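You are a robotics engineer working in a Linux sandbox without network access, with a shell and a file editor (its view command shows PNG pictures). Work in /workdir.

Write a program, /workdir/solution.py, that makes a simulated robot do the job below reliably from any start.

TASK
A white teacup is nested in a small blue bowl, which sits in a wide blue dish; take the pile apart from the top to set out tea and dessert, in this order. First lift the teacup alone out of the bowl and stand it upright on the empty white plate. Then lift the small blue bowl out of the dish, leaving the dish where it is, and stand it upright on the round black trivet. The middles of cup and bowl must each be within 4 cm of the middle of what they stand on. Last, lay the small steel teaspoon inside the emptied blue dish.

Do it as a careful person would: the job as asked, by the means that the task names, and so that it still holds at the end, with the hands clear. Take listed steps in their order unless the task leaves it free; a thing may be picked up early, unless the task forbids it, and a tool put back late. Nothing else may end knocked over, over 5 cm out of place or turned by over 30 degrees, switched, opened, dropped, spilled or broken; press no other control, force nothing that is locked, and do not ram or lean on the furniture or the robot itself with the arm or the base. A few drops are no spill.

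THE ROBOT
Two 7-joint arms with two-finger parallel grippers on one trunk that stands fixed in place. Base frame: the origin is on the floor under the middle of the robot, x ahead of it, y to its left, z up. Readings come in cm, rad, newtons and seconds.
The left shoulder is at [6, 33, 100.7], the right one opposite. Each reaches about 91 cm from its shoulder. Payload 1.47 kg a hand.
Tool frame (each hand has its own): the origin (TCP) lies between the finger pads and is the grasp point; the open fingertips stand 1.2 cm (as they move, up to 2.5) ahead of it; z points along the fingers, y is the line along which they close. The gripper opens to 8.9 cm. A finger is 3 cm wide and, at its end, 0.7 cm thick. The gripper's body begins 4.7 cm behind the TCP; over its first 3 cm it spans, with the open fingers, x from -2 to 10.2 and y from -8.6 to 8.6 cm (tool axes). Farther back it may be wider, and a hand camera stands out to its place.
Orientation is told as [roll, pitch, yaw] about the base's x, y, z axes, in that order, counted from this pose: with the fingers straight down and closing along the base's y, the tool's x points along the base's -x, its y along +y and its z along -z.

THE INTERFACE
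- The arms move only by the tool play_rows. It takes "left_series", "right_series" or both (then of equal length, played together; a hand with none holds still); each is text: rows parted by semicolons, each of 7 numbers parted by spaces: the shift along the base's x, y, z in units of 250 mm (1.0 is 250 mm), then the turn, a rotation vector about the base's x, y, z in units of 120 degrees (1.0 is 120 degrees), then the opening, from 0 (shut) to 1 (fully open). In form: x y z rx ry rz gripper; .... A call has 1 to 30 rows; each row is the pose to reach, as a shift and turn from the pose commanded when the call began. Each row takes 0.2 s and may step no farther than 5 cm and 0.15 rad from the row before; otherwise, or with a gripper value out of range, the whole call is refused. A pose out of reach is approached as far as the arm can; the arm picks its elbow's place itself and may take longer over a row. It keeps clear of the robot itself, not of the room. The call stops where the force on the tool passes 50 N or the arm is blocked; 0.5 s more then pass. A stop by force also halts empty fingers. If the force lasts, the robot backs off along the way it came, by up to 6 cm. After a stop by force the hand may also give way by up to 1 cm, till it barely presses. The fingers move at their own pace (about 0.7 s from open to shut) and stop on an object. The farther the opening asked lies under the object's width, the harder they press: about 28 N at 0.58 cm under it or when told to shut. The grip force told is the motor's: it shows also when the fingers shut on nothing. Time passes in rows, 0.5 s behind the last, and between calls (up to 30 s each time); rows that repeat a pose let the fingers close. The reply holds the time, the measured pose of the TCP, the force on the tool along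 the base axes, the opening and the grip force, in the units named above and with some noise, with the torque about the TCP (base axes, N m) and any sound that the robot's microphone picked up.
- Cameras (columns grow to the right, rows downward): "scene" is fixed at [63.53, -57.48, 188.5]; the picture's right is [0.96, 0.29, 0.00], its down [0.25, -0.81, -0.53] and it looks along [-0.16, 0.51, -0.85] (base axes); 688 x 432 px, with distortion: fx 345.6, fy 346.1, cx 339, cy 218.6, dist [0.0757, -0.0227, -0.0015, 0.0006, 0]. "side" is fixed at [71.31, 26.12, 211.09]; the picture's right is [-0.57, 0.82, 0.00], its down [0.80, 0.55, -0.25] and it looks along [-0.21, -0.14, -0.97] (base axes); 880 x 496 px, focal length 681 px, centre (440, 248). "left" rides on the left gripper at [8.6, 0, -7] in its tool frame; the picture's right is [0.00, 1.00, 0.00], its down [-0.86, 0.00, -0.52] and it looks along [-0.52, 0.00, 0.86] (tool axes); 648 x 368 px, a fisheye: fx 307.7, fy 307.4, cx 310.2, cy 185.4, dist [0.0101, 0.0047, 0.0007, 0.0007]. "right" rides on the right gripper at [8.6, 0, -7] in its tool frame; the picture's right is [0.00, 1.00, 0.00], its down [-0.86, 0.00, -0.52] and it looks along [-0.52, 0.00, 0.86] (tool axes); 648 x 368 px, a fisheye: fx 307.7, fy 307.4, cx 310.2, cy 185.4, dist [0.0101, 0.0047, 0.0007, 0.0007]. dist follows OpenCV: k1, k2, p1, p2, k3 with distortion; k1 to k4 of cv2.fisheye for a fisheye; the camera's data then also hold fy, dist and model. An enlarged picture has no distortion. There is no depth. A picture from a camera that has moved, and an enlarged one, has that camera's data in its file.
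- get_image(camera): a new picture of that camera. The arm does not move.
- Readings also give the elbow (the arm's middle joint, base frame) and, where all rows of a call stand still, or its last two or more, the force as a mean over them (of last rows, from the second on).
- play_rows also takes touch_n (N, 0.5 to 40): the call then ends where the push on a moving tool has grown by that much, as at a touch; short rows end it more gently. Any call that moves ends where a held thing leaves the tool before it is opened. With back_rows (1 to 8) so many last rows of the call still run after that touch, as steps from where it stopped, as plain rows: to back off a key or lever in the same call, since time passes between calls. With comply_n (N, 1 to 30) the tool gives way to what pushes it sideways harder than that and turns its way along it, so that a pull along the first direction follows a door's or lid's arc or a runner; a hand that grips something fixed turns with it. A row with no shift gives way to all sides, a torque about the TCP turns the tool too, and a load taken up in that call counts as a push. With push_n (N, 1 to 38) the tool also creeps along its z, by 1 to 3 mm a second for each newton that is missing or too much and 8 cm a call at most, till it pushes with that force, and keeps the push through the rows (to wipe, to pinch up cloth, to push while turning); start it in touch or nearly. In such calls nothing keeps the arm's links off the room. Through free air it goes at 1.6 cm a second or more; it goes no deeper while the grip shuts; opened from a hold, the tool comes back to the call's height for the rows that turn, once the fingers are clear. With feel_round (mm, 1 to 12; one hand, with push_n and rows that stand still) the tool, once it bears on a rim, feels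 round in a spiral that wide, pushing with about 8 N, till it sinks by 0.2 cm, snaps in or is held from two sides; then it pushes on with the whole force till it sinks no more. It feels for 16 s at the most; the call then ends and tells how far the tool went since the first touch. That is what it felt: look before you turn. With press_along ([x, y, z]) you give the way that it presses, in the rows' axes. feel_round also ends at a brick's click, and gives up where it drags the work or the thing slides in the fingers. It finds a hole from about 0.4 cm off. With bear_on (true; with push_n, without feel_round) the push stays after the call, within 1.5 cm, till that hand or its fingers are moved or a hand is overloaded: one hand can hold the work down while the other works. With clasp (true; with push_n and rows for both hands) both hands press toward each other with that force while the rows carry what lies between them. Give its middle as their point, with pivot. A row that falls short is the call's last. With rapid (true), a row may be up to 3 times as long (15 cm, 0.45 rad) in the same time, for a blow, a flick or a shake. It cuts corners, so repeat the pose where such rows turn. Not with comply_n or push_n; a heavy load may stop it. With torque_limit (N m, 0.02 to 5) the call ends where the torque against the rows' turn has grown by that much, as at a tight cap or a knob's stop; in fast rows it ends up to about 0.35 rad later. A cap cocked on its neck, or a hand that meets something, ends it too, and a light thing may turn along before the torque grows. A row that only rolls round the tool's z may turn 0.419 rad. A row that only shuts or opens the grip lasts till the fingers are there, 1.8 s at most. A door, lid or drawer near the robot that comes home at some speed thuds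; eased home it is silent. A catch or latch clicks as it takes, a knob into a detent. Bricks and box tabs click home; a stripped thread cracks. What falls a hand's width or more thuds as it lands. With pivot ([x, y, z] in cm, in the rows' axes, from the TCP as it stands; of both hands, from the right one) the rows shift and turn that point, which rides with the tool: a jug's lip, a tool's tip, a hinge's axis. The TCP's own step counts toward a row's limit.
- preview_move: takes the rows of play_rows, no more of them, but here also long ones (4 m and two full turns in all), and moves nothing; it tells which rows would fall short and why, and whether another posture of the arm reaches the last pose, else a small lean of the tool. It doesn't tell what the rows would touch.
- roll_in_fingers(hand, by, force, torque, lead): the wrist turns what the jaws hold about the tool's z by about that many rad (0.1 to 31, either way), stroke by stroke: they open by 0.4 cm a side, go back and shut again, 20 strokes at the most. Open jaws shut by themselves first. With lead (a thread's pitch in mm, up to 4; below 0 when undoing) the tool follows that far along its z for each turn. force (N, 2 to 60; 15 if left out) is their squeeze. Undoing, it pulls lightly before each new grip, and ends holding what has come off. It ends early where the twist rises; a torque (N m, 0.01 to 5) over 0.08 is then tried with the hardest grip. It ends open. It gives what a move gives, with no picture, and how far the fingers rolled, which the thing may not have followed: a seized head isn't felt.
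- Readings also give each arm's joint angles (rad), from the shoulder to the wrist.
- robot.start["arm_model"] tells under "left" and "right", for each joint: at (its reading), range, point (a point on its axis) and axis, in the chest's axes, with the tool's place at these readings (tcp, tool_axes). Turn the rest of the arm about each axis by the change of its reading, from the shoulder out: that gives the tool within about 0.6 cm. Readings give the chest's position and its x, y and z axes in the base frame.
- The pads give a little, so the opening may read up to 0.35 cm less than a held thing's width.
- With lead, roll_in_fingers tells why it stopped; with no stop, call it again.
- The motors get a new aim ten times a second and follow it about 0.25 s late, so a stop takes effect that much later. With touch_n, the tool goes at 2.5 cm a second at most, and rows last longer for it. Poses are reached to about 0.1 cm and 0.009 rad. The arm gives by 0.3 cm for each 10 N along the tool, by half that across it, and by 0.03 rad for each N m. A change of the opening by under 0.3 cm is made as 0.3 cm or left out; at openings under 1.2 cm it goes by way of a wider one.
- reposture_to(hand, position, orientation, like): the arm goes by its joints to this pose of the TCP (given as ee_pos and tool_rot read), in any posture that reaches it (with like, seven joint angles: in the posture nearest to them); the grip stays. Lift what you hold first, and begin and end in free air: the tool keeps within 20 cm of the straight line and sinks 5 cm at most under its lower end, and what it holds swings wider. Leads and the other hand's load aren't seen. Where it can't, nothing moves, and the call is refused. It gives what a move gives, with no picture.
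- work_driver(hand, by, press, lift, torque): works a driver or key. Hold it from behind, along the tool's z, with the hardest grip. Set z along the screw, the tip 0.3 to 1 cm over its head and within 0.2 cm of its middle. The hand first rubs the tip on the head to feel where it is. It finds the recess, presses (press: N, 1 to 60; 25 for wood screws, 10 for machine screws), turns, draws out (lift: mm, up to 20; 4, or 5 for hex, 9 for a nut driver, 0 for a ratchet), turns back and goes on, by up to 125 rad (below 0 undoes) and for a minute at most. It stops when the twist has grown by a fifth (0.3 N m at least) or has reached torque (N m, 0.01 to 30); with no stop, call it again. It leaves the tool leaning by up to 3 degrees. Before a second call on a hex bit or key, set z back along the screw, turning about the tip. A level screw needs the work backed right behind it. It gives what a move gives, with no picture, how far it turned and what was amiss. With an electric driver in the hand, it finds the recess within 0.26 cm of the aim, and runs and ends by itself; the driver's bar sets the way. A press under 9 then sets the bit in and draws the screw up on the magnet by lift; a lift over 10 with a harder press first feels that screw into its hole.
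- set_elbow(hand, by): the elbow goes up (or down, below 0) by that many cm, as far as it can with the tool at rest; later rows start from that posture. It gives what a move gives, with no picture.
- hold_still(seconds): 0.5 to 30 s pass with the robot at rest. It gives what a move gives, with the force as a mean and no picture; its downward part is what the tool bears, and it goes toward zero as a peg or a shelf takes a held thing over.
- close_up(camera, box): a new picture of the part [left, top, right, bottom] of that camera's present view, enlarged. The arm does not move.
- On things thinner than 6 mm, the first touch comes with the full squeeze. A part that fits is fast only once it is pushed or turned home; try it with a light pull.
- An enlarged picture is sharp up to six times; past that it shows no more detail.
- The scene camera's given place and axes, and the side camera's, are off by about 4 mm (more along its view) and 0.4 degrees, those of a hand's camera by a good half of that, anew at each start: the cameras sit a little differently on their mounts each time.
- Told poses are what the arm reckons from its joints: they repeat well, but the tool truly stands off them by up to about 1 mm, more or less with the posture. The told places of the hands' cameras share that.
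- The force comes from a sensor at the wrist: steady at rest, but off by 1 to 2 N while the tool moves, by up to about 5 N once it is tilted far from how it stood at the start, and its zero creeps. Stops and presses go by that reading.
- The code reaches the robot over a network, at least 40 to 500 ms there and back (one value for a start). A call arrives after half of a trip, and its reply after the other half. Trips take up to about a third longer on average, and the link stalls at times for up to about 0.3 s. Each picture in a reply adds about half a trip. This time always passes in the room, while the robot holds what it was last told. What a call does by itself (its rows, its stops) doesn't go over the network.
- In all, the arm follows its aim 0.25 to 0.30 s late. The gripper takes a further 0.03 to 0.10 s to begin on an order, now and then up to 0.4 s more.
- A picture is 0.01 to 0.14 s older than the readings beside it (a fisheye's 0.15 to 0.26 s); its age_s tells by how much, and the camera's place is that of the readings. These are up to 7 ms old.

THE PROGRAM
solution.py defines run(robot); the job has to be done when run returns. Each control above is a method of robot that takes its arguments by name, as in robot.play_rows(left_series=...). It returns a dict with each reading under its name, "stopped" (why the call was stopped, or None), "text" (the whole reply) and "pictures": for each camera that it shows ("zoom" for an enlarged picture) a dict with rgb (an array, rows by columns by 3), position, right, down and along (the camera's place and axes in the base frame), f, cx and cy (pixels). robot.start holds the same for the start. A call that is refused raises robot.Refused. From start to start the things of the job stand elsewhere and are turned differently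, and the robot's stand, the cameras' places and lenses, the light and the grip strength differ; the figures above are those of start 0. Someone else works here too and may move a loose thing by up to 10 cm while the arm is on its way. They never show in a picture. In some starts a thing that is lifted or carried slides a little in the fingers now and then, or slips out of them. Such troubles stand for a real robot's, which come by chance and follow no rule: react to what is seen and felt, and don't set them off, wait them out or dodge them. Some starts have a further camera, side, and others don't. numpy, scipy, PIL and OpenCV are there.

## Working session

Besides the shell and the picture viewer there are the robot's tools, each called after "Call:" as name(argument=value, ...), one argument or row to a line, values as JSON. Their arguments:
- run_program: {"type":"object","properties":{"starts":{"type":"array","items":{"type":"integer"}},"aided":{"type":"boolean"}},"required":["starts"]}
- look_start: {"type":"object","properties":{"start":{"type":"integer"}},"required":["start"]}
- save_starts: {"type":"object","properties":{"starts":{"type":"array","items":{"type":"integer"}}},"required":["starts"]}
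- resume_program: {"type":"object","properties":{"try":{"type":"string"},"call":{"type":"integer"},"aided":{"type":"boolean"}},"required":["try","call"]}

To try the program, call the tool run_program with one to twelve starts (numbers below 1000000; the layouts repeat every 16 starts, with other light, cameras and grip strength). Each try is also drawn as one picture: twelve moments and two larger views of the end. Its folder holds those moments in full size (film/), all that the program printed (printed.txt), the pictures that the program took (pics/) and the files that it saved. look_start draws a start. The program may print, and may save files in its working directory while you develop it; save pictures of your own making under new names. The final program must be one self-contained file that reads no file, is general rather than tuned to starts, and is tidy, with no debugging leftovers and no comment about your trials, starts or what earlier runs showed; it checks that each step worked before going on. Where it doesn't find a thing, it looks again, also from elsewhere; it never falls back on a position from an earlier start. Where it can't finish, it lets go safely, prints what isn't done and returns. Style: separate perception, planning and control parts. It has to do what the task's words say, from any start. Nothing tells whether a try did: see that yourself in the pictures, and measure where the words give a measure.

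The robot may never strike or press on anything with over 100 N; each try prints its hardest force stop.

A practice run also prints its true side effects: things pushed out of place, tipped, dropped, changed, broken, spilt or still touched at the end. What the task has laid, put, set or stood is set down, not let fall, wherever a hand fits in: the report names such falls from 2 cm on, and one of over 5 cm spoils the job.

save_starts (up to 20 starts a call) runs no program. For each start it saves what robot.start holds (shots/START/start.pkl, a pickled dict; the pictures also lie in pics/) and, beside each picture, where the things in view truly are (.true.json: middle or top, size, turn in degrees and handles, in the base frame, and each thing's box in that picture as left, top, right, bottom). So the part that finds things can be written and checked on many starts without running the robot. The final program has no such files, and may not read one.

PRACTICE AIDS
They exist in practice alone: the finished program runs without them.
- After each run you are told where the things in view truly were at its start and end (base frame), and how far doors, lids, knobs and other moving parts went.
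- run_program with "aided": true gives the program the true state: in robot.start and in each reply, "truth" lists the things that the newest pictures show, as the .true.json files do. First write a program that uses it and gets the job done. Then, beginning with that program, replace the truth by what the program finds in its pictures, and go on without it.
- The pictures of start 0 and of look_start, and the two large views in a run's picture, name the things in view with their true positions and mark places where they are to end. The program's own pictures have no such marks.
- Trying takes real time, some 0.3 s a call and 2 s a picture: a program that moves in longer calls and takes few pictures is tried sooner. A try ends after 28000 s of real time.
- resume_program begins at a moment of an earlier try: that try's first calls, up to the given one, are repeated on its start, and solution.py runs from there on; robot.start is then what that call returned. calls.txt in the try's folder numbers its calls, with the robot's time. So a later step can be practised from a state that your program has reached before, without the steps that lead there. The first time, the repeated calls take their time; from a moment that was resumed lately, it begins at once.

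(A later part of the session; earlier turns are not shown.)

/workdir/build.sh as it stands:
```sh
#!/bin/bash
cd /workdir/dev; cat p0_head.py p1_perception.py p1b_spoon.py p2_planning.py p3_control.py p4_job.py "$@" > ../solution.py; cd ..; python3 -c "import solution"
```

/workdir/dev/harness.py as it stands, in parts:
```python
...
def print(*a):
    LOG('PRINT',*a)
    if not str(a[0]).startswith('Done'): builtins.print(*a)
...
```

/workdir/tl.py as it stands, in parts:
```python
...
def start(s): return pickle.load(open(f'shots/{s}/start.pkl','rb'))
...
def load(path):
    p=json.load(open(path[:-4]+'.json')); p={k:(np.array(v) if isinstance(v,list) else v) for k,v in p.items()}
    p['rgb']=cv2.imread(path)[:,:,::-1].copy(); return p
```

```bash
cd /workdir && cat dev/p4_job.py
```

```text
class Arms:
    """Both arms: one works at a time, while the other rests out of its way."""

    def __init__(self, robot, counter):
        self.counter = counter
        self.by_hand = {hand: Arm(robot, hand) for hand in HANDS}
        self.reaches = {hand: arm.reach for hand, arm in self.by_hand.items()}
        self.working = HANDS[0]
        self.resting = set()

    def rest(self, hand):
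        if hand not in self.resting:
            arm = self.by_hand[hand]
            arm.withdraw(travel_path(self.counter, arm.pose, arm.reach.rest(self.counter)))
            self.resting.add(hand)

    def employ(self, hand):
        self.rest(HANDS[1 - HANDS.index(hand)])
        self.resting.discard(hand)
        self.working = hand
        return self.by_hand[hand]

    def look_at(self, point, hand, distance, turn=0.0):
        """A view of a point, by this hand if it can; `turn` asks for one from another side."""
        for candidate in sorted(HANDS, key=lambda name: name != hand):
            arm = self.by_hand[candidate]
            for pose in viewpoints(arm.reach, self.counter, point, distance, arm.pose.yaw + turn)[:12]:
                path = travel_path(self.counter, arm.pose, pose)
                if self.employ(candidate).can_follow(path):
                    arm.move(path, opening=FULL_OPENING)
                    return arm.view()
        raise Setback("no hand can look at the place")


def pinch_wall(arm, grip, rim):
    """From just over the rim, slip the fingers down both sides of the wall and shut them."""
    taking = grip.pose(rim.foot, normal=rim.normal)
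    arm.move([taking.backed_off(grip.depth + 1.0)], pace=1.0)
    if arm.feel_toward(taking, 3.0):
        if np.linalg.norm(arm.pose.position - taking.position) > grip.depth - 0.9:
            let_go(arm, grip)
            raise Setback("a finger met the rim")
        arm.move([arm.pose.backed_off(0.2)])
    grasp(arm, grip)


def pinch_handle(arm, grip, taking):
    """Feel for what the spoon lies on, and shut the fingers just over that."""
    arm.move([taking.shifted(1.8 * UP)], pace=1.5)
    if arm.feel_toward(taking.shifted(-1.2 * UP), 2.0):
        arm.move([arm.pose.shifted(0.2 * UP)])
    grasp(arm, grip)


def grasp(arm, grip):
    arm.set_fingers(0.0)
    if not arm.holding or arm.width > WIDEST_HOLD:
        let_go(arm, grip)
        raise Setback("the fingers did not get hold of it")


def lower_till_borne(arm, grip, counter):
    """Lower the held thing till something bears it."""
    arm.feel_toward(arm.pose.shifted((counter.height - 1.0 - grip.foot(arm.pose)[2]) * UP), 1.5)


def let_go(arm, grip):
    arm.set_fingers(grip.opening)
    arm.move([arm.pose.backed_off(grip.depth + 2.5)], pace=1.5)


# =============================================================================
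# The job
# =============================================================================

WORKSPACE_MIDDLE = np.array([60.0, 0.0, 0.0])
WORKSPACE_HALF_SIZES = (24.0, 78.0)
WORKTOP_HEIGHTS = (82.0, 90.0, 98.0)        # where the search for the counter begins
FOOT_HEIGHTS = (0.3, 1.1, 1.9)              # over the counter, of a cup or bowl that stands on something
ATTEMPTS = 8


def nearer_hand(point):
    return "left" if point[1] > 0 else "right"


class Scout:
    """Looks for things, moving a hand's camera where needed, and notes them on the counter."""

    def __init__(self, arms, room, counter):
        self.arms, self.room, self.counter = arms, room, counter
        self.last_seen = {}

    def sweep(self):
        """Places all along the counter: the free ones first, and of those the nearest to the working hand."""
        rims = self.counter.rims
        x = rims[DISH].centre[0] if DISH in rims else WORKSPACE_MIDDLE[0]
        hand = self.arms.by_hand[self.arms.working].pose.position
        places = [np.array([x, y, self.counter.height + 2.0]) for y in np.linspace(-58, 42, 6)]
        return sorted(places, key=lambda place: apart(place, hand) + 40 * (self.counter.top(place, 4.0) > place[2] - 1))

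    def looks(self, kind, hand):
        """Views with the places they show: round where a thing was last, from two sides, and then everywhere."""
        if kind in self.last_seen:
            place = at_height(self.last_seen[kind], self.counter.height + max(kind.height, 4.0))
            for turn in (0.0, np.pi / 2):
                yield self.arms.look_at(place, hand, 24.0, turn), place, (15, 15)
        for place in self.sweep():
            yield self.arms.look_at(place, nearer_hand(place), 34.0, np.pi / 4), place, (22, 22)

    def survey(self):
        """Find the dish, and by it the counter's height; then the plate and the trivet."""
        counter, views = self.counter, self.room.views()
        if dish := find_rim(views, DISH, WORKSPACE_MIDDLE, WORKSPACE_HALF_SIZES, WORKTOP_HEIGHTS, 3):
            counter.height = dish.foot[2]
        for kind in (DISH, PLATE, TRIVET):
            self.stand_anywhere(kind, views)
        place = counter.rims[DISH].centre
        view = self.arms.look_at(place, nearer_hand(counter.rims[PLATE].centre), 30.0)
        dish = find_rim([view], DISH, place, (13, 13), counter.height + np.array([-1.5, 0.0, 1.5]), 3)
        if not dish:
            raise Setback("the dish does not show from close by")
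        counter.height = dish.foot[2]
        counter.note(dish)
        counter.note(Rim(BOWL, dish.foot + (DISH.seat + BOWL.height) * UP))
        for kind in (PLATE, TRIVET):
            self.stand_nearby(kind, views)
        self.last_seen[CUP] = self.last_seen[BOWL] = dish.centre
        return True

    def stand_nearby(self, kind, views):
        """Look for the dish, plate or trivet round its last place. Tells whether it was seen."""
        rim = find_rim(views, kind, self.counter.rims[kind].centre, (13, 13), [self.counter.height], 2)
        if rim:
            self.counter.note(rim)
        return rim is not None

    def stand_anywhere(self, kind, views):
        """Look for the dish, plate or trivet in these views, and failing that with the hands."""
        for tried in chain([views], ([view] for view, _, _ in self.looks(kind, self.arms.working))):
            if rim := find_rim(tried, kind, WORKSPACE_MIDDLE, WORKSPACE_HALF_SIZES, [self.counter.height], 2):
                self.counter.note(rim)
                return
        raise Setback(f"the {kind.name} is nowhere to be seen")

    def stand_stays(self, stand, view, tolerance):
        """Tell whether a stand is still at its place: by this view, or else by the room's coarser ones."""
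        place = self.counter.rims[stand].centre
        if not self.stand_nearby(stand, [view]):
            self.stand_nearby(stand, self.room.views())
            tolerance += 1.5
        return apart(self.counter.rims[stand].centre, place) < tolerance

    def vessel_in(self, view, kind, place, half_sizes):
        rim = find_rim([view], kind, place, half_sizes, self.counter.height + np.array(FOOT_HEIGHTS), 5)
        if rim and rim.tilt < np.radians(7):
            rim = fit_rim(view, replace(rim, normal=UP), 3)
        if rim:
            self.counter.note(rim)
            self.last_seen[kind] = rim.centre
        return rim

    def vessel(self, kind, hand):
        """The cup or the bowl, with the view that shows it."""
        for view, place, half_sizes in self.looks(kind, hand):
            if rim := self.vessel_in(view, kind, place, half_sizes):
                return rim, view
        raise Setback(f"the {kind.name} is nowhere to be seen")

    def spoon(self):
        for view, place, half_sizes in self.looks(SPOON, self.arms.working):
            if spoon := find_spoon(view, place, half_sizes, self.counter, 0.48):
                self.last_seen[SPOON] = spoon.centre
                return spoon
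        raise Setback("the teaspoon is nowhere to be seen")

    def spoon_is_in_dish(self, tolerance):
        place = self.counter.rims[DISH].centre
        if SPOON not in self.last_seen or apart(self.last_seen[SPOON], place) > 2 * DISH.radius:
            return False
        for turn in (0.0, np.pi / 2):
            view = self.arms.look_at(place, self.arms.working, 27.0, turn)
            if self.stand_nearby(DISH, [view]):
                place = self.counter.rims[DISH].centre
                middle = spoon_over_dish(view, self.counter.rims[DISH])
                if middle is not None and apart(middle, place) < tolerance:
                    return True
        return False


class Job:
    def __init__(self, robot):
        self.setbacks = (Setback, robot.Refused)
        self.counter = Counter(WORKTOP_HEIGHTS[1])
        self.arms = Arms(robot, self.counter)
        self.scout = Scout(self.arms, RoomCameras(robot), self.counter)

    def choose(self, kind, thing, grips, stand):
        """The best plan that the robot's own preview agrees with."""
        goal = self.counter.goal_on(stand)
        for plan in plan_transfer(self.arms.reaches, self.counter, kind, thing, grips, goal)[:20]:
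            arm = self.arms.employ(plan.hand)
            taking = plan.grip.pose(thing.foot, normal=thing.normal)
            if arm.can_follow([*travel_path(self.counter, arm.pose, taking),
                               *carry_path(self.counter, plan.grip, kind, thing.foot, goal, (0.0, plan.turn)),
                               plan.grip.pose(goal, plan.turn)]):
                return plan
        raise Setback("no arm reaches both it and its place")

    def take_vessel(self, plan, rim):
        """Pinch the wall, after a last look from just over the rim. Gives the rim as it was taken."""
        arm, grip = self.arms.employ(plan.hand), plan.grip
        for _ in range(3):
            ready = grip.pose(rim.foot, normal=rim.normal).backed_off(grip.depth + 2.0)
            arm.move(travel_path(self.counter, arm.pose, ready), opening=grip.opening)
            before, rim = rim, self.scout.vessel_in(arm.view(), rim.kind, rim.centre, (3, 3))
            if not rim:
                break
            if np.linalg.norm(rim.centre - before.centre) < 0.8:
                pinch_wall(arm, grip, rim)
                return rim
        raise Setback("it is no longer under the hand")

    def take_spoon(self, plan, spoon):
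        """Pinch the handle, after a last look from just over it. Gives the spoon as it was taken."""
        arm, grip = self.arms.employ(plan.hand), plan.grip
        ready = grip.pose(spoon.foot, normal=spoon.normal).shifted(4.0 * UP)
        arm.move(travel_path(self.counter, arm.pose, ready), pace=3.0, opening=grip.opening)
        seen = find_spoon(arm.view(), spoon.centre, (3, 3), self.counter, 0.38)
        if not seen or apart(seen.centre, spoon.centre) > 2.0 or abs(wrap(seen.angle - spoon.angle)) > 0.2:
            raise Setback("it is no longer under the hand")
        pinch_handle(arm, grip, grip.pose(seen.foot, wrap(seen.angle - spoon.angle), seen.normal))
        return seen

    def carry(self, arm, plan, kind, start, stand):
        """Carry the held thing onto its stand, and follow the stand if that has moved."""
        grip, turns = plan.grip, (0.0, plan.turn)
        for _ in range(5):
            goal = self.counter.goal_on(stand)
            path = carry_path(self.counter, grip, kind, start, goal, turns)
            arm.move([arm.pose.raised_to(path[0].position[2])] + path, pace=2.5)
            if self.scout.stand_stays(stand, arm.view(held_bodies(kind, grip.foot(arm.pose))), 1.2):
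                lower_till_borne(arm, grip, self.counter)
                view = arm.view(held_bodies(kind, grip.foot(arm.pose)))
                if not arm.holding or self.scout.stand_stays(stand, view, 2.0):
                    return
            _, turn = best_turn(arm.reach, self.counter, grip, kind, self.counter.goal_on(stand), turns[1])
            start, turns = goal, (turns[1], turn)
        raise Setback(f"the {stand.name} does not stay in its place")

    def deliver(self, plan, kind, start, stand):
        """Set the held thing down on its stand; after a setback, wherever it is by then."""
        arm, grip = self.arms.employ(plan.hand), plan.grip
        self.counter.rims.pop(kind, None)
        try:
            self.carry(arm, plan, kind, start, stand)
        except self.setbacks:
            if arm.holding:
                lower_till_borne(arm, grip, self.counter)
            raise
        finally:
            self.scout.last_seen[kind] = grip.foot(arm.pose)
            let_go(arm, grip)

    def vessel_step(self, kind, stand, tolerance):
        """Tell whether the cup or bowl stands upright on its stand; if it doesn't, take it there."""
        rim, view = self.scout.vessel(kind, nearer_hand(self.counter.rims[stand].centre))
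        if apart(rim.centre, self.counter.rims[stand].centre) > 12 or not self.scout.stand_nearby(stand, [view]):
            self.scout.stand_nearby(stand, self.scout.room.views())
        if apart(rim.centre, self.counter.rims[stand].centre) < tolerance and rim.tilt < np.radians(10):
            return True
        plan = self.choose(kind, rim, rim_grips(kind, find_handle(view, rim) if kind is CUP else None), stand)
        self.deliver(plan, kind, self.take_vessel(plan, rim).foot, stand)
        return False

    def spoon_step(self, tolerance):
        """Tell whether the spoon lies in the dish; if it doesn't, take it there."""
        if self.scout.spoon_is_in_dish(tolerance):
            return True
        spoon = self.scout.spoon()
        plan = self.choose(SPOON, spoon, spoon_grips(spoon), DISH)
        self.deliver(plan, SPOON, self.take_spoon(plan, spoon).foot, DISH)
        return False

    def see_through(self, name, step):
        """Repeat a step till it finds its work done. Tells whether it came to that."""
        for _ in range(ATTEMPTS):
            try:
                if step():
                    print(f"Done: {name}")
                    return True
            except self.setbacks as setback:
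                print(f"Setback ({name}): {setback}")
        return False

    def perform(self):
        steps = [("find the crockery", self.scout.survey),
                 ("stand the teacup on the plate", lambda: self.vessel_step(CUP, PLATE, 2.4)),
                 ("stand the small bowl on the trivet", lambda: self.vessel_step(BOWL, TRIVET, 3.0)),
                 ("lay the teaspoon in the dish", lambda: self.spoon_step(3.8))]
        while steps and self.see_through(*steps[0]):
            steps.pop(0)
        for name, _ in steps:
            print(f"Not done: {name}")
        for hand in HANDS:
            try:
                self.arms.rest(hand)
            except self.setbacks as setback:
                print(f"Not done: withdraw the {hand} hand ({setback})")


def run(robot):
    Job(robot).perform()
```

```bash
cd /workdir && cat dev/harness.py dev/h_drop.py dev/h_cfg.py; cat dev/ol.py; cat dev/summ.py
```

```text
# ---------------- development harness ----------------
import builtins, time as _time
def LOG(*a):
    with open('log.txt','a') as f: builtins.print(*a,file=f)
def print(*a):
    LOG('PRINT',*a)
    if not str(a[0]).startswith('Done'): builtins.print(*a)
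TRUE={}
TN={CUP:'teacup',BOWL:'rice bowl',DISH:'serving dish',PLATE:'side plate',TRIVET:'trivet',SPOON:'teaspoon'}
def r1(v,n=1): return [round(float(x),n) for x in np.ravel(v)]
class Spy:
    def __init__(s,r): s._r=r; s.start=r.start; s.Refused=r.Refused; s.n=0; s.upd(r.start)
    def upd(s,o):
        for t in o.get('truth',[]):
            if t['name'] in TN.values():
                old=TRUE.get(t['name'])
                if old is None or np.abs(np.array(old['centre'])-t['centre']).max()>0.15 or abs(old['tilt']-t['tilt'])>1: LOG('       TRUE',t['name'],t['centre'],'yaw',t['yaw'],'tilt',t['tilt'],t['foot_top_z'])
                TRUE[t['name']]=t
    def __getattr__(s,name):
        def f(**k):
            s.n+=1
            o=getattr(s._r,name)(**k)
            if name=='play_rows':
                h='left' if 'left_series' in k else 'right'
                st=o['stopped'] or ''
                st='TOUCH' if 'changed by as much' in st else st
                LOG(s.n,h[0],'t',o['time_s'],r1(o[h+'_ee_pos']),r1(np.degrees(o[h+'_tool_rot']),0),'F',o[h+'_contact_force'],'w',o[h+'_grip_width'],'elb',r1(o[h+'_elbow'],0),'j7',o[h+'_joint angles'][6],st,*[l for l in o['text'].split('\n') if not l.startswith(('left','right','chest','time_s','stopped'))])
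            elif name=='preview_move':
                if 'every row' not in o['text']: LOG(s.n,'preview',o['text'])
            else: LOG(s.n,name,k)
            s.upd(o); return o
        return f
def true_foot(kind):
    t=TRUE.get(TN[kind])
    if t is None: return None
    c=np.array(t['centre'],float); c[2]=t['foot_top_z'][0]
    if kind is CUP: c=c-1.3*heading(np.radians(t['yaw']))+[0,0,0.05]
    return c
_find_rim=find_rim
def find_rim(views,kind,centre,half,fh,freedom):
    t0=_time.process_time(); r=_find_rim(views,kind,centre,half,fh,freedom); tf=true_foot(kind)
    cam='hand' if views[0].picture.get('model')=='fisheye' else 'room'
    if r is None: LOG('   SEE',cam,kind.name,'NONE')
    else: LOG('   SEE',cam,kind.name,'dof',freedom,r1(r.foot),'score %.2f tilt %.0f'%(r.score,np.degrees(r.tilt)),'dist %.0f'%np.linalg.norm(r.centre-views[0].position),'err',None if tf is None else r1(r.foot-tf,2),'cpu %.1f'%(_time.process_time()-t0))
    return r
_find_handle=find_handle
def find_handle(v,c):
    h=_find_handle(v,c); LOG('   HANDLE %.0f'%np.degrees(wrap(h)),'true',TRUE.get('teacup',{}).get('yaw')); return h
_choose=Job.choose
def choose(self,thing,*a):
    t0=_time.process_time(); p=_choose(self,thing,*a); l=p.grip.local
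    LOG('   PLAN',p.hand,'at',r1(l.position),'lean %.0f yaw %.0f turn %.0f cost %.2f'%(np.degrees(np.arccos(l.back[2])),np.degrees(l.yaw),np.degrees(p.turn),p.cost),'cpu %.1f'%(_time.process_time()-t0)); return p
Job.choose=choose
_run=run
def run(robot): _run(Spy(robot))
import pickle
NV=[0]; TAG=['']
_vinit=View.__init__
def vinit(self,picture,hidden=()):
    _vinit(self,picture,hidden); NV[0]+=1
    p=dict(picture); p['rgb']=cv2.imencode('.png',np.asarray(p['rgb'],np.uint8),[cv2.IMWRITE_PNG_COMPRESSION,1])[1]
    pickle.dump((p,list(hidden),dict(TRUE),TAG[0]),open('view%03d.pkl'%NV[0],'wb')); LOG('   VIEW',NV[0],TAG[0])
View.__init__=vinit
_find_spoon=find_spoon
def find_spoon(view,centre,half,counter,least):
    t0=_time.process_time(); s=_find_spoon(view,centre,half,counter,least); t=TRUE.get('teaspoon')
    if s is None: LOG('   SEE spoon NONE')
    else:
        e=None if t is None else s.centre-t['centre']
        LOG('   SEE spoon',r1(s.centre),'ang %.0f slope %.0f score %.2f'%(np.degrees(wrap(s.angle)),np.degrees(s.slope),s.score),'err',None if t is None else r1([e@heading(s.angle),e@heading(s.angle+np.pi/2),e[2],np.degrees(wrap(s.angle-np.radians(t['yaw'])))],2),'cpu %.1f'%(_time.process_time()-t0))
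    return s
_sod=spoon_over_dish
def spoon_over_dish(view,dish):
    m=_sod(view,dish); LOG('   INDISH',None if m is None else r1(m-dish.centre)); return m
import os,random
RNG=random.Random(os.urandom(8))
DROP={}
def _rc(self,robot): self.robot=robot; self.names=['scene']
RoomCameras.__init__=_rc
_carry=Job.carry
def carry(self,arm,plan,kind,start,stand):
    if kind in DROP:
        lo,hi=DROP.pop(kind); play=arm._play
        def _play(steps,**o):
            del arm._play
            k=max(2,int(round(len(steps)*RNG.uniform(lo,hi))))
            play(steps[:k]); f=plan.grip.foot(arm.pose); arm.set_fingers(2.6); arm.move([arm.pose.backed_off(1.5)]); arm.set_fingers(0.0)
            print('TEST drop',kind.name,'at',r1(f-start)); return True
        arm._play=_play
    return _carry(self,arm,plan,kind,start,stand)
Job.carry=carry
DROP.update({SPOON:(.25,.95)})
import sys,os,time,glob,pickle; sys.path[:0]=['/workdir','/workdir/dev']
from tl import truth,start,load
from mont import mont
exec(''.join(open('/workdir/dev/'+f).read() for f in['p0_head.py','p1_perception.py','p1b_spoon.py']))
cv2.setNumThreads(1)
np.set_printoptions(precision=2,suppress=True,linewidth=200)
def lv(f):
    p,h,T,tag=pickle.load(open(f,'rb')); p['rgb']=cv2.imdecode(p['rgb'],1); return View(p,h),T,tag
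def views(pat,tags=None):
    for f in sorted(glob.glob(pat+'/view*.pkl')):
        if tags is None or pickle.load(open(f,'rb'))[3] in tags: yield (f,*lv(f))
def bgr(v): return np.ascontiguousarray(v.picture['rgb'][:,:,::-1])
import sys,glob,re
for d in sorted(glob.glob(sys.argv[1])):
    L=open(d+'/log.txt').read().split('\n')
    sc=[re.search(r'score (\S+)',l).group(1) if 'score' in l else 'NONE' for l in L if 'SEE spoon' in l]
    none=[l.split('SEE ')[1][:-5] for l in L if 'NONE' in l and 'spoon' not in l]
    tilt={n:max([int(re.search(r'tilt (\d+)',l).group(1)) for l in L if 'TRUE '+n in l] or [0]) for n in('teacup','rice bowl','teaspoon','serving')}
    F=max(max(abs(float(x)) for x in re.search(r' F \[(.*?)\]',l).group(1).split(',')) for l in L if ' F [' in l)
    print(d[5:],'spoon',*sc,'| none',none,'| tilt',*tilt.values(),'| F',F,'| prev',sum('preview' in l for l in L),'|',*[l.split(':')[-1].replace('PRINT','') for l in L if l.startswith('PRINT') and 'Done' not in l])
```

```bash
cd /workdir && ls runs/013_start46 | head -80; cat runs/013_start46/printed.txt | cut -c1-220 | head -60; wc runs/013_start46/log.txt
```

```text
calls.txt
film
film.png
log.txt
pics
printed.txt
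solution.py
view001.pkl
view002.pkl
view003.pkl
view004.pkl
view005.pkl
view006.pkl
view007.pkl
view008.pkl
view009.pkl
view010.pkl
view011.pkl
view012.pkl
view013.pkl
view014.pkl
view015.pkl
view016.pkl
view017.pkl
view018.pkl
view019.pkl
view020.pkl
view021.pkl
view022.pkl
view023.pkl
view024.pkl
view025.pkl
view026.pkl
view027.pkl
view028.pkl
view029.pkl
view030.pkl
view031.pkl
view032.pkl
view033.pkl
view034.pkl
view035.pkl
view036.pkl
view037.pkl
view038.pkl
view039.pkl
view040.pkl
view041.pkl
view042.pkl
view043.pkl
view044.pkl
view045.pkl
view046.pkl
view047.pkl
view048.pkl
view049.pkl
view050.pkl
view051.pkl
view052.pkl
view053.pkl
view054.pkl
view055.pkl
view056.pkl
view057.pkl
view058.pkl
view059.pkl
view060.pkl
TEST drop teaspoon at [0.2, 12.1, 10.1]
Setback (lay the teaspoon in the dish): it slipped out of the fingers
Setback (lay the teaspoon in the dish): the teaspoon is nowhere to be seen
Setback (lay the teaspoon in the dish): the teaspoon is nowhere to be seen
Setback (lay the teaspoon in the dish): it is no longer under the hand
Setback (lay the teaspoon in the dish): it is no longer under the hand
Setback (lay the teaspoon in the dish): the left arm fell short of a pose
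Setback (lay the teaspoon in the dish): the left arm fell short of a pose
Setback (lay the teaspoon in the dish): the left arm fell short of a pose
Not done: lay the teaspoon in the dish
Not done: withdraw the left hand (the left arm fell short of a pose)
  356  4827 25670 runs/013_start46/log.txt
```

```bash
cd /workdir && tail -75 runs/013_start46/log.txt | cut -c1-330
```

```text
   VIEW 52 
   SEE spoon NONE
PRINT Setback (lay the teaspoon in the dish): it is no longer under the hand
188 r t 388.9 [54.6, -15.4, 109.2] [-0.0, 0.0, -60.0] F [-0.1, -0.2, -0.1] w 8.88 elb [15.0, -31.0, 129.0] j7 -1.723 
       TRUE rice bowl [59.3, -7.0, 94.5] yaw -87.0 tilt 0 [91.8, 97.1]
189 get_image {'camera': 'right'}
   VIEW 53 
   SEE spoon NONE
190 preview right hand would fall short: row 5, 6 (row 5: joint 7 at its end (1 is at the shoulder); short by 0.2 cm and 0.995 rad; another posture of the arm reaches the last pose)
192 r t 394.8 [54.5, -15.7, 109.2] [0.0, 0.0, -59.0] F [-0.4, 0.1, 0.1] w 8.88 elb [15.0, -31.0, 129.0] j7 -1.737 
193 get_image {'camera': 'right'}
   VIEW 54 
   SEE spoon NONE
195 r t 401.2 [58.9, -35.6, 116.7] [0.0, 0.0, -85.0] F [-0.4, 0.1, -0.1] w 8.88 elb [19.0, -34.0, 127.0] j7 -1.676 
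196 get_image {'camera': 'right'}
   VIEW 55 
   SEE spoon NONE
198 r t 409.0 [54.9, -53.4, 116.0] [12.0, -2.0, -106.0] F [-0.4, 0.1, 0.4] w 8.88 elb [12.0, -35.0, 130.0] j7 -1.688 
199 get_image {'camera': 'right'}
   VIEW 56 
   SEE spoon NONE
201 r t 417.8 [53.0, -17.2, 116.1] [12.0, -2.0, -65.0] F [-0.4, 0.0, 0.5] w 8.88 elb [8.0, -31.0, 130.0] j7 -1.71 
202 get_image {'camera': 'right'}
   VIEW 57 
   SEE spoon NONE
204 r t 425.8 [34.0, -33.0, 117.5] [0.0, -0.0, -90.0] F [-0.3, 0.0, 0.1] w 8.88 elb [-6.0, -30.0, 128.0] j7 -1.653 
206 l t 428.8 [55.4, 39.2, 116.4] [-10.0, 6.0, 129.0] F [-0.2, 0.7, -0.3] w 8.88 elb [24.0, 54.0, 113.0] j7 -0.237 
207 get_image {'camera': 'left'}
   VIEW 58 
   SEE spoon NONE
209 l t 437.6 [56.9, 4.2, 116.6] [4.0, 11.0, 170.0] F [0.3, 0.2, -0.2] w 8.88 elb [30.0, 34.0, 118.0] j7 0.871 
210 get_image {'camera': 'left'}
   VIEW 59 
   SEE spoon [54.5, -14.8, 92.0] ang -55 slope 0 score 0.55 err [-0.91, 1.04, 0.32, 0.9] cpu 2.5
   PLAN left at [-0.2, 0.3, 3.0] lean 34 yaw 125 turn 0 cost 10.74 cpu 0.1
212 l t 444.5 [54.3, -14.5, 98.3] [0.0, 34.0, 125.0] F [0.8, 0.2, -0.8] w 2.61 elb [35.0, 35.0, 104.0] j7 0.497 
213 get_image {'camera': 'left'}
   VIEW 60 
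   SEE spoon [54.5, -16.3, 92.0] ang -57 slope -15 score 0.60 err [0.34, 0.12, 0.25, -0.53] cpu 1.0
214 l t 447.8 [54.7, -16.1, 96.7] [-0.0, 22.0, 124.0] F [0.5, 0.1, -0.5] w 2.61 elb [34.0, 30.0, 110.0] j7 0.389 
PRINT Setback (lay the teaspoon in the dish): the left arm fell short of a pose
215 preview left hand would fall short: row 1, 2, 3 (row 1: joint 1 at its end (1 is at the shoulder); short by 1.7 cm and 0.0 rad; another posture of the arm reaches the last pose)
216 preview left hand would fall short: row 1, 2, 3 (row 1: joint 1 at its end (1 is at the shoulder); short by 1.7 cm and 0.0 rad; another posture of the arm reaches the last pose)
217 preview left hand would fall short: row 1, 2, 3 (row 1: joint 1 at its end (1 is at the shoulder); short by 2.7 cm and 0.0 rad; another posture of the arm reaches the last pose)
218 preview left hand would fall short: row 1, 2, 3 (row 1: joint 1 at its end (1 is at the shoulder); short by 3.0 cm and 0.0 rad; another posture of the arm reaches the last pose)
219 preview left hand would fall short: row 1, 2, 3, 4 (row 1: joint 1 at its end (1 is at the shoulder); short by 2.0 cm and 0.0 rad; another posture of the arm reaches the last pose)
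220 preview left hand would fall short: row 1 (row 1: joint 1 at its end (1 is at the shoulder); short by 2.3 cm and 0.0 rad; another posture of the arm reaches the last pose)
221 preview left hand would fall short: row 1 (row 1: joint 1 at its end (1 is at the shoulder); short by 2.3 cm and 0.0 rad; another posture of the arm reaches the last pose)
222 preview left hand would fall short: row 1, 2, 3, 4 (row 1: joint 1 at its end (1 is at the shoulder); short by 2.1 cm and 0.0 rad; another posture of the arm reaches the last pose)
223 preview left hand would fall short: row 1, 2, 3, 4 (row 1: joint 1 at its end (1 is at the shoulder); short by 2.7 cm and 0.0 rad; another posture of the arm reaches the last pose)
224 preview left hand would fall short: row 1 (row 1: joint 1 at its end (1 is at the shoulder); short by 2.3 cm and 0.0 rad; another posture of the arm reaches the last pose)
225 preview left hand would fall short: row 1 (row 1: joint 1 at its end (1 is at the shoulder); short by 2.4 cm and 0.0 rad; another posture of the arm reaches the last pose)
226 preview left hand would fall short: row 1, 2, 3, 4 (row 1: joint 1 at its end (1 is at the shoulder); short by 2.8 cm and 0.0 rad; another posture of the arm reaches the last pose)
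227 preview left hand would fall short: row 1 (row 1: joint 1 at its end (1 is at the shoulder); short by 2.8 cm and 0.0 rad; another posture of the arm reaches the last pose)
228 l t 452.3 [54.7, -16.0, 98.1] [-0.0, 22.0, 124.0] F [0.5, 0.1, -0.5] w 2.61 elb [33.0, 30.0, 114.0] j7 0.353 
PRINT Setback (lay the teaspoon in the dish): the left arm fell short of a pose
229 preview left hand would fall short: row 1, 2, 3 (row 1: joint 1 at its end (1 is at the shoulder); short by 2.3 cm and 0.0 rad; another posture of the arm reaches the last pose)
230 preview left hand would fall short: row 1, 2, 3 (row 1: joint 1 at its end (1 is at the shoulder); short by 2.3 cm and 0.0 rad; another posture of the arm reaches the last pose)
231 preview left hand would fall short: row 1, 2, 3 (row 1: joint 1 at its end (1 is at the shoulder); short by 3.3 cm and 0.0 rad; another posture of the arm reaches the last pose)
232 preview left hand would fall short: row 1, 2, 3 (row 1: joint 1 at its end (1 is at the shoulder); short by 3.4 cm and 0.0 rad; another posture of the arm reaches the last pose)
233 preview left hand would fall short: row 1, 2, 3, 4 (row 1: joint 1 at its end (1 is at the shoulder); short by 2.7 cm and 0.0 rad; another posture of the arm reaches the last pose)
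234 preview left hand would fall short: row 1 (row 1: joint 1 at its end (1 is at the shoulder); short by 2.8 cm and 0.0 rad; another posture of the arm reaches the last pose)
235 preview left hand would fall short: row 1 (row 1: joint 1 at its end (1 is at the shoulder); short by 2.8 cm and 0.0 rad; another posture of the arm reaches the last pose)
236 preview left hand would fall short: row 1, 2, 3, 4 (row 1: joint 1 at its end (1 is at the shoulder); short by 2.8 cm and 0.0 rad; another posture of the arm reaches the last pose)
237 preview left hand would fall short: row 1, 2, 3, 4 (row 1: joint 1 at its end (1 is at the shoulder); short by 3.3 cm and 0.0 rad; another posture of the arm reaches the last pose)
238 preview left hand would fall short: row 1 (row 1: joint 1 at its end (1 is at the shoulder); short by 2.8 cm and 0.0 rad; another posture of the arm reaches the last pose)
239 preview left hand would fall short: row 1 (row 1: joint 1 at its end (1 is at the shoulder); short by 3.0 cm and 0.0 rad; another posture of the arm reaches the last pose)
240 preview left hand would fall short: row 1, 2, 3, 4 (row 1: joint 1 at its end (1 is at the shoulder); short by 3.6 cm and 0.0 rad; another posture of the arm reaches the last pose)
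241 preview left hand would fall short: row 1 (row 1: joint 1 at its end (1 is at the shoulder); short by 3.7 cm and 0.0 rad; another posture of the arm reaches the last pose)
242 l t 456.8 [54.9, -15.8, 98.9] [-0.0, 22.0, 124.0] F [0.4, 0.2, -0.5] w 2.61 elb [33.0, 30.0, 114.0] j7 0.353 
PRINT Setback (lay the teaspoon in the dish): the left arm fell short of a pose
PRINT Not done: lay the teaspoon in the dish
243 preview left hand would fall short: row 1 (row 1: joint 1 at its end (1 is at the shoulder); short by 3.6 cm and 0.0 rad; another posture of the arm reaches the last pose)
244 l t 458.0 [55.0, -15.8, 99.5] [-0.0, 23.0, 124.0] F [0.6, 0.1, -0.4] w 2.61 elb [32.0, 30.0, 114.0] j7 0.349 
PRINT Not done: withdraw the left hand (the left arm fell short of a pose)
```

View /workdir/runs/013_start46/film.png

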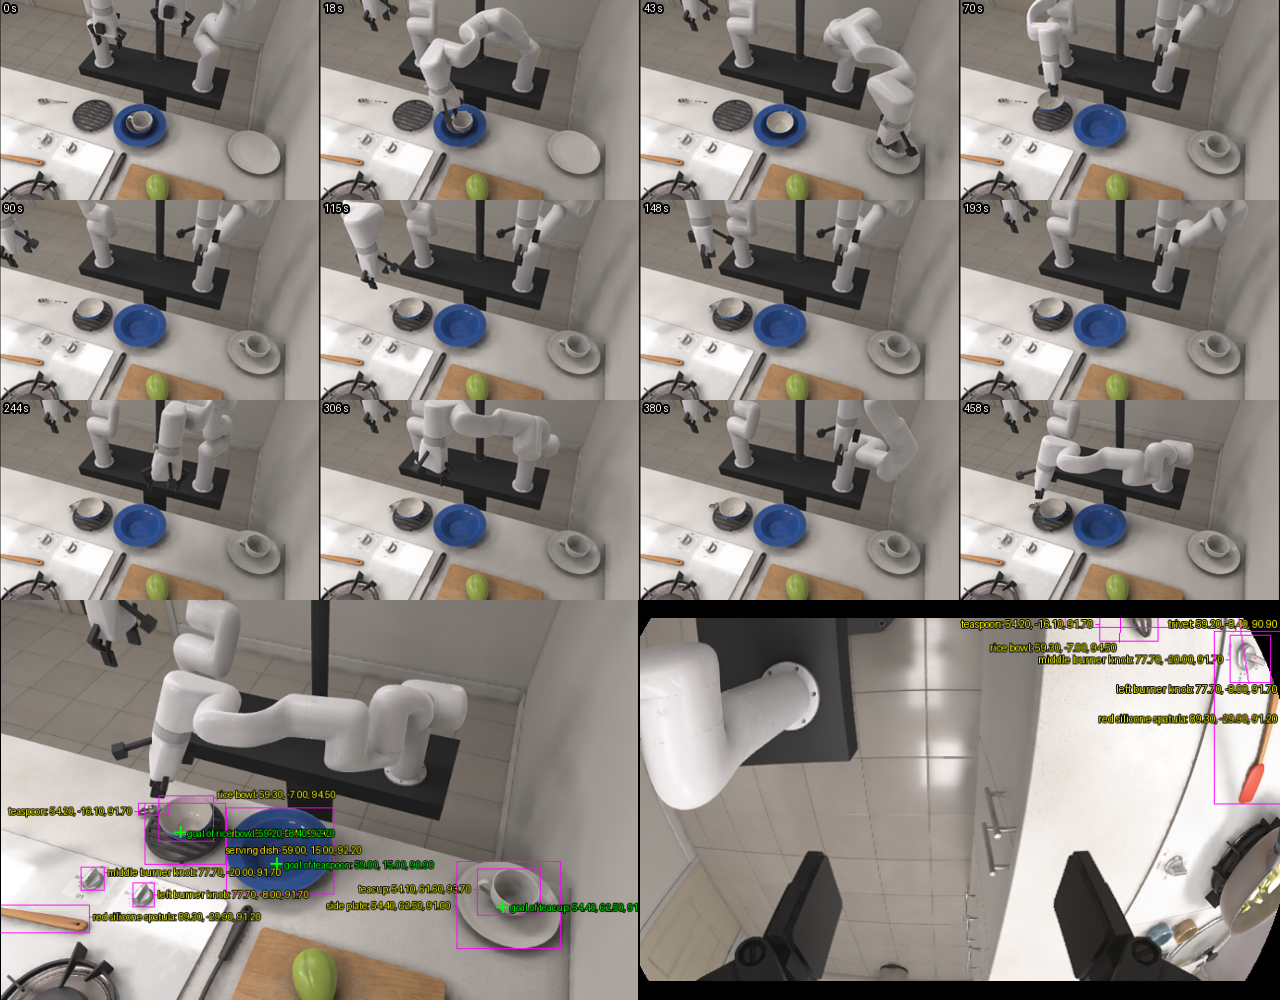

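```bash
cd /workdir && tail -5 runs/013_start46/calls.txt | cut -c1-400; python3 - <<'E'
import pickle,numpy as np
np.set_printoptions(precision=2,suppress=True,linewidth=200)
s=pickle.load(open('shots/46/start.pkl','rb'))
for h in('left','right'):
    m=s['arm_model'][h]
    print(h,m['at'],m['range']); print(np.array(m['point'])); print(np.array(m['axis']))
E
grep -h "preview" runs/01[123]*/log.txt | sed 's/^[0-9]* //' | sed -E 's/row [0-9, ]+//g; s/short by [0-9.]+ cm and [0-9.]+ rad//' | sort | uniq -c | sort -rn | head -20
python3 dev/summ.py 'runs/01[12]*' | cut -c1-200
```

```text
240 455.4 s preview_move
241 455.7 s preview_move
242 456.8 s play_rows
243 457.1 s preview_move
244 458.0 s play_rows
left [0.86254, -0.37455, -0.26896, 1.51355, -0.10612, 1.98845, -2.57262] [[-3.05433, 3.05433], [-2.02458, 2.05949], [-3.05433, 3.05433], [-0.05236, 3.15905], [-3.05433, 3.05433], [-1.65806, 3.10669], [-3.05433, 3.05433]]
[[ 6.   33.    0.  ]
 [ 6.   33.    0.  ]
 [-0.97 41.14 27.27]
 [ 3.15 38.47 29.12]
 [27.36 24.   50.05]
 [27.36 24.   50.05]
 [33.76 19.91 40.34]]
[[ 0.    0.   -1.  ]
 [ 0.76  0.65  0.  ]
 [ 0.24 -0.28 -0.93]
 [ 0.57  0.81 -0.1 ]
 [-0.77  0.49 -0.41]
 [ 0.54  0.84 -0.  ]
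 [ 0.    0.    1.  ]]
right [0.65991, -0.13753, 0.02164, 1.61094, 0.00297, 1.66819, -2.45987] [[-3.05433, 3.05433], [-2.02458, 2.05949], [-3.05433, 3.05433], [-0.05236, 3.15905], [-3.05433, 3.05433], [-1.65806, 3.10669], [-3.05433, 3.05433]]
[[  6.   -33.     0.  ]
 [  6.   -33.     0.  ]
 [  2.82 -35.46  29.02]
 [  6.86 -32.19  29.74]
 [ 32.73 -11.17  40.79]
 [ 32.73 -11.17  40.79]
 [ 38.63  -6.38  31.09]]
[[ 0.    0.    1.  ]
 [-0.61  0.79  0.  ]
 [-0.11 -0.08  0.99]
 [-0.63  0.78 -0.  ]
 [ 0.77  0.63  0.1 ]
 [-0.63  0.78  0.  ]
 [ 0.    0.   -1.  ]]
     29 preview left hand would fall short: (: joint 1 at its end (1 is at the shoulder); ; another posture of the arm reaches the last pose)
     17 preview right hand would fall short: (: joint 7 at its end (1 is at the shoulder); ; another posture of the arm reaches the last pose)
      5 preview left hand would fall short: (: joint 1, 7 at its end (1 is at the shoulder); ; another posture of the arm reaches the last pose)
      2 preview left hand would fall short: (: joint 7 at its end (1 is at the shoulder); ; another posture of the arm reaches the last pose)
011_start16 spoon | none ['hand dish', 'hand dish'] | tilt 6 2 8 0 | F 1.9 | prev 0 |
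011_start17 spoon | none ['hand dish'] | tilt 2 2 17 0 | F 1.8 | prev 0 |
011_start18 spoon | none [] | tilt 2 1 6 0 | F 1.5 | prev 0 |
011_start19 spoon | none [] | tilt 5 1 10 0 | F 2.4 | prev 0 |
011_start20 spoon | none [] | tilt 3 0 5 0 | F 1.6 | prev 0 |
011_start21 spoon | none ['hand small bowl'] | tilt 6 2 3 0 | F 1.6 | prev 0 |  a finger met the rim
011_start22 spoon | none [] | tilt 2 1 7 0 | F 1.9 | prev 0 |  spoon moved
011_start23 spoon | none [] | tilt 2 3 5 0 | F 2.1 | prev 0 |
011_start24 spoon | none [] | tilt 1 1 17 0 | F 1.6 | prev 0 |  spoon moved
011_start25 spoon | none ['hand trivet', 'hand dish'] | tilt 4 2 5 0 | F 1.8 | prev 0 |  it slipped out of the fingers  it slipped out of the fingers
011_start26 spoon | none [] | tilt 5 1 14 0 | F 2.7 | prev 0 |
011_start27 spoon | none [] | tilt 2 1 3 0 | F 1.7 | prev 0 |
012_start28 spoon 0.66 0.81 | none [] | tilt 2 1 7 0 | F 1.8 | prev 0 |
012_start29 spoon 0.71 0.80 | none [] | tilt 2 1 7 0 | F 1.5 | prev 0 |
012_start30 spoon 0.85 0.58 0.80 0.68 | none [] | tilt 2 0 93 0 | F 1.8 | prev 0 |  it is no longer under the hand
012_start31 spoon 0.76 0.75 0.86 0.75 | none [] | tilt 2 1 94 0 | F 2.7 | prev 0 |  it slipped out of the fingers
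012_start32 spoon NONE 0.66 NONE 0.64 0.66 | none [] | tilt 1 0 18 0 | F 1.5 | prev 0 |  it is no longer under the hand
012_start33 spoon 0.83 0.75 | none [] | tilt 2 2 16 0 | F 2.7 | prev 0 |
012_start34 spoon NONE 0.66 0.72 | none ['hand dish', 'hand dish'] | tilt 6 1 1 0 | F 3.3 | prev 0 |
012_start35 spoon NONE NONE NONE NONE NONE NONE 0.54 0.67 | none [] | tilt 1 1 18 0 | F 2.1 | prev 0 |  the teaspoon is nowhere to be seen
012_start36 spoon 0.68 0.75 | none ['hand dish'] | tilt 2 2 5 0 | F 1.6 | prev 0 |
012_start37 spoon 0.55 NONE 0.61 0.54 | none ['hand dish', 'hand dish'] | tilt 2 0 97 0 | F 1.8 | prev 0 |  it is no longer under the hand
012_start38 spoon NONE 0.66 0.56 | none ['hand dish'] | tilt 2 1 10 0 | F 2.2 | prev 0 |
012_start39 spoon 0.81 0.62 | none [] | tilt 2 0 7 0 | F 1.4 | prev 0 |
```

```bash
cd /workdir && grep -E "^[0-9]+ l t" runs/013_start46/log.txt | cut -c1-140
```

```text
5 l t 8.2 [52.8, 15.6, 115.8] [-12.0, -2.0, 61.0] F [-0.1, 0.1, -0.3] w 8.88 elb [9.0, 32.0, 130.0] j7 -1.698 
8 l t 10.9 [59.4, 15.6, 111.5] [-0.0, 0.0, 61.0] F [0.0, 0.1, 0.0] w 8.88 elb [20.0, 27.0, 126.0] j7 -1.829 
12 l t 17.7 [62.0, 12.7, 105.1] [-9.0, -2.0, -150.0] F [0.2, 0.2, -0.3] w 2.48 elb [25.0, 21.0, 120.0] j7 0.71 
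13 l t 19.5 [62.2, 12.5, 102.2] [-10.0, 0.0, -137.0] F [-0.1, -0.2, 0.1] w 2.48 elb [25.0, 20.0, 120.0] j7 0.913 
15 l t 21.8 [62.1, 13.0, 101.6] [-10.0, 0.0, -137.0] F [-0.3, 0.0, 0.1] w 2.48 elb [24.0, 20.0, 120.0] j7 0.901 
16 l t 24.7 [61.6, 13.5, 97.8] [-10.0, -0.0, -137.0] F [-0.2, -0.1, 0.1] w 2.48 elb [23.0, 19.0, 121.0] j7 0.88 
17 l t 26.3 [61.6, 13.5, 97.7] [-10.0, -0.0, -137.0] F [-0.1, -0.1, 0.0] w 0.69 elb [23.0, 19.0, 121.0] j7 0.88 
18 l t 32.1 [55.4, 60.0, 100.0] [-10.0, 0.0, -137.0] F [-0.2, -0.1, -1.6] w 0.69 elb [23.0, 32.0, 125.0] j7 0.099 
20 l t 33.9 [56.9, 59.8, 100.0] [-10.0, 0.0, -137.0] F [-0.3, -0.3, -1.5] w 0.69 elb [25.0, 33.0, 124.0] j7 0.103 
22 l t 37.7 [56.9, 59.9, 96.2] [-10.0, 0.0, -137.0] F [-0.5, -0.3, 0.0] w 0.69 elb [25.0, 32.0, 123.0] j7 0.091 TOUCH
23 l t 39.0 [56.9, 59.9, 96.2] [-10.0, 0.0, -137.0] F [-0.5, -0.2, 0.0] w 0.69 elb [25.0, 32.0, 124.0] j7 0.093 TOUCH
25 l t 41.2 [56.9, 59.9, 96.2] [-10.0, 0.0, -137.0] F [-0.4, 0.0, -0.1] w 2.51 elb [25.0, 32.0, 124.0] j7 0.093 
26 l t 43.2 [57.5, 59.2, 101.5] [-10.0, 0.0, -137.0] F [-0.4, -0.2, 0.1] w 2.51 elb [25.0, 33.0, 124.0] j7 0.112 
28 l t 45.5 [53.7, 62.2, 111.5] [0.0, -0.0, -128.0] F [-0.2, -0.2, -0.2] w 8.88 elb [22.0, 36.0, 126.0] j7 0.141 
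31 l t 51.4 [34.0, 33.0, 117.4] [0.0, -0.0, 90.0] F [-0.1, -0.1, -0.1] w 8.88 elb [-3.0, 46.0, 126.0] j7 -1.187 
91 l t 153.9 [55.4, 39.3, 116.4] [-10.0, 6.0, 129.0] F [-0.2, 0.2, -0.6] w 8.88 elb [9.0, 35.0, 130.0] j7 -0.944 
94 l t 162.2 [56.8, 4.2, 116.5] [4.0, 12.0, 170.0] F [0.0, 0.1, -0.4] w 8.88 elb [16.0, 24.0, 127.0] j7 0.243 
97 l t 169.8 [56.0, 24.3, 116.6] [8.0, 9.0, -151.0] F [0.0, 0.0, -0.3] w 8.88 elb [10.0, 33.0, 130.0] j7 0.684 
100 l t 178.3 [53.1, -15.9, 107.8] [24.0, 4.0, -144.0] F [0.2, 0.2, -0.9] w 8.88 elb [15.0, 19.0, 126.0] j7 1.295 
103 l t 183.8 [53.2, -15.9, 107.9] [24.0, -4.0, -126.0] F [0.4, -0.1, -0.8] w 8.88 elb [15.0, 19.0, 126.0] j7 1.632 
106 l t 193.3 [34.1, 33.1, 117.5] [-0.0, 0.0, 90.0] F [-0.1, 0.0, -0.4] w 8.88 elb [3.0, 52.0, 123.0] j7 -0.918 
119 l t 222.8 [55.4, 39.3, 116.5] [-11.0, 6.0, 129.0] F [-0.3, 0.3, -0.3] w 8.88 elb [10.0, 44.0, 128.0] j7 -0.663 
122 l t 231.1 [56.9, 4.1, 116.6] [5.0, 11.0, 170.0] F [0.4, -0.2, -0.3] w 8.88 elb [22.0, 33.0, 126.0] j7 0.597 
125 l t 238.8 [56.0, 24.3, 116.5] [8.0, 9.0, -151.0] F [-0.1, 0.2, -0.5] w 8.88 elb [10.0, 30.0, 130.0] j7 0.606 
128 l t 247.9 [53.1, -15.8, 107.8] [24.0, 4.0, -145.0] F [0.5, 0.2, -0.6] w 8.88 elb [11.0, 15.0, 124.0] j7 1.079 
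131 l t 253.7 [53.3, -15.9, 107.9] [24.0, -4.0, -126.0] F [0.4, 0.3, -0.6] w 8.88 elb [11.0, 14.0, 123.0] j7 1.417 
134 l t 263.7 [34.0, 33.1, 117.5] [0.0, 0.0, 90.0] F [0.0, -0.1, -0.2] w 8.88 elb [13.0, 57.0, 117.0] j7 -0.569 
147 l t 294.3 [55.3, 39.2, 116.4] [-11.0, 6.0, 129.0] F [-0.3, 0.2, -0.5] w 8.88 elb [17.0, 53.0, 120.0] j7 -0.339 
150 l t 303.0 [56.9, 4.2, 116.7] [4.0, 11.0, 170.0] F [0.1, 0.2, -0.4] w 8.88 elb [26.0, 34.0, 123.0] j7 0.754 
153 l t 310.2 [34.0, 33.0, 117.5] [0.0, -0.0, 90.0] F [-0.1, 0.1, -0.3] w 8.88 elb [18.0, 57.0, 115.0] j7 -0.424 
175 l t 362.8 [55.4, 39.3, 116.4] [-10.0, 6.0, 129.0] F [-0.3, 0.2, 0.0] w 8.88 elb [20.0, 54.0, 116.0] j7 -0.274 
178 l t 372.1 [56.8, 4.2, 116.6] [4.0, 12.0, 170.0] F [-0.1, 0.5, -0.4] w 8.88 elb [28.0, 35.0, 120.0] j7 0.827 
183 l t 380.0 [33.9, 33.1, 117.5] [-0.0, 0.0, 90.0] F [-0.2, 0.0, -0.2] w 8.88 elb [22.0, 55.0, 112.0] j7 -0.271 
206 l t 428.8 [55.4, 39.2, 116.4] [-10.0, 6.0, 129.0] F [-0.2, 0.7, -0.3] w 8.88 elb [24.0, 54.0, 113.0] j7 -0.237 
209 l t 437.6 [56.9, 4.2, 116.6] [4.0, 11.0, 170.0] F [0.3, 0.2, -0.2] w 8.88 elb [30.0, 34.0, 118.0] j7 0.871 
212 l t 444.5 [54.3, -14.5, 98.3] [0.0, 34.0, 125.0] F [0.8, 0.2, -0.8] w 2.61 elb [35.0, 35.0, 104.0] j7 0.497 
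214 l t 447.8 [54.7, -16.1, 96.7] [-0.0, 22.0, 124.0] F [0.5, 0.1, -0.5] w 2.61 elb [34.0, 30.0, 110.0] j7 0.389 
228 l t 452.3 [54.7, -16.0, 98.1] [-0.0, 22.0, 124.0] F [0.5, 0.1, -0.5] w 2.61 elb [33.0, 30.0, 114.0] j7 0.353 
242 l t 456.8 [54.9, -15.8, 98.9] [-0.0, 22.0, 124.0] F [0.4, 0.2, -0.5] w 2.61 elb [33.0, 30.0, 114.0] j7 0.353 
244 l t 458.0 [55.0, -15.8, 99.5] [-0.0, 23.0, 124.0] F [0.6, 0.1, -0.4] w 2.61 elb [32.0, 30.0, 114.0] j7 0.349 
```

```bash
cd /workdir && cat > dev/h_elbow.py <<'E'


def run(robot):
    def show(tag,o): print(tag,o['time_s'],o['left_ee_pos'],o['left_elbow'],o['left_joint angles'],o['stopped'],[l for l in o['text'].split('\n') if not l.startswith(('left','right','chest','time_s','stopped'))])
    show('start',robot.start)
    show('elbow',robot.set_elbow(hand='left',by=20))
    show('elbow',robot.set_elbow(hand='left',by=20))
    show('up',robot.play_rows(left_series='0 0 .1 0 0 0 .3;0 0 .2 0 0 0 .3;0 0 .3 0 0 0 .3;0 0 .4 0 0 0 .3'))
    o=robot.set_elbow(hand='right',by=20); print(robot.start['right_elbow'],robot.start['right_joint angles'],o['right_elbow'],o['right_joint angles'],o['time_s'])
    raise SystemExit
E
./build.sh h_elbow.py
```

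```text
(no output)
```

Call:
resume_program(
  try="013_start46",
  call=214,
)

```text
start 46: the program ran to its end; ended at 452 s after 4 calls; force stops 0; side effects: teaspoon was let fall 4 cm into its place; picture: runs/014_start46/film.png
truly, at the start (base frame, cm): teacup middle [59.0, 14.9, 95.1], turned -90.0 degrees; side plate middle [54.4, 62.5, 91.0], turned 8.0 degrees; rice bowl middle [59.0, 14.9, 93.3], turned -90.0 degrees; trivet middle [59.2, -8.4, 90.9], turned -91.0 degrees; teaspoon middle [57.8, -30.8, 90.7], turned -74.0 degrees; serving dish middle [59.0, 15.0, 92.2], turned -90.0 degrees
truly, at the end (base frame, cm): teacup middle [54.1, 61.6, 93.7], turned -90.0 degrees; side plate middle [54.4, 62.5, 91.0], turned 8.0 degrees; rice bowl middle [59.3, -7.0, 94.5], turned -87.0 degrees; trivet middle [59.2, -8.4, 90.9], turned -91.0 degrees; teaspoon middle [54.2, -16.1, 91.7], turned -56.0 degrees; serving dish middle [59.0, 15.0, 92.2], turned -90.0 degrees; middle burner knob middle [77.7, -20.0, 91.7], turned to 0.0 degrees (shut 0.0, open 170.0); left burner knob middle [77.7, -8.0, 91.7], turned to 0.0 degrees (shut 0.0, open 170.0); red silicone spatula middle [89.3, -29.9, 91.2], turned -82.0 degrees
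truly, parts that move: left burner knob turns from 0 (shut) to 170 (open) degrees: 0 at the start, 0 to 0 on the way, 0 at the end; middle burner knob turns from 0 (shut) to 170 (open) degrees: 0 at the start, 0 to 0 on the way, 0 at the end; kitchen scale tare button slides from 0 (shut) to 2 (open) mm: -0 at the start, -0 to -0 on the way, -0 at the end; right burner knob turns from 0 (shut) to 170 (open) degrees: 0 at the start, 0 to 0 on the way, 0 at the end; left pan cupboard door turns from 0 (shut) to 108 (open) degrees: 0 at the start, 0 to 0 on the way, 0 at the end
start 447.8 [54.66, -16.15, 96.63] [34.09, 30.0, 110.0] [3.061, -1.264, -1.478, 1.412, -1.428, 1.347, 0.389] None []
elbow 449.1 [54.6, -16.13, 96.6] [32.69, 30.0, 113.49] [3.058, -1.103, -1.655, 1.424, -1.234, 1.201, 0.363] None []
elbow 450.1 [54.6, -16.12, 96.57] [32.69, 30.0, 113.49] [3.056, -1.105, -1.653, 1.426, -1.236, 1.201, 0.363] None []
up 451.1 [54.72, -15.99, 98.03] [32.7, 29.88, 113.49] [3.06, -1.11, -1.616, 1.4, -1.244, 1.243, 0.354] None []
[-5.72, -30.31, 127.9] [-0.178, -0.592, 0.106, 1.967, 0.059, 1.761, -1.653] [-5.72, -30.31, 127.9] [-0.178, -0.592, 0.106, 1.967, 0.059, 1.761, -1.653] 452.2
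```

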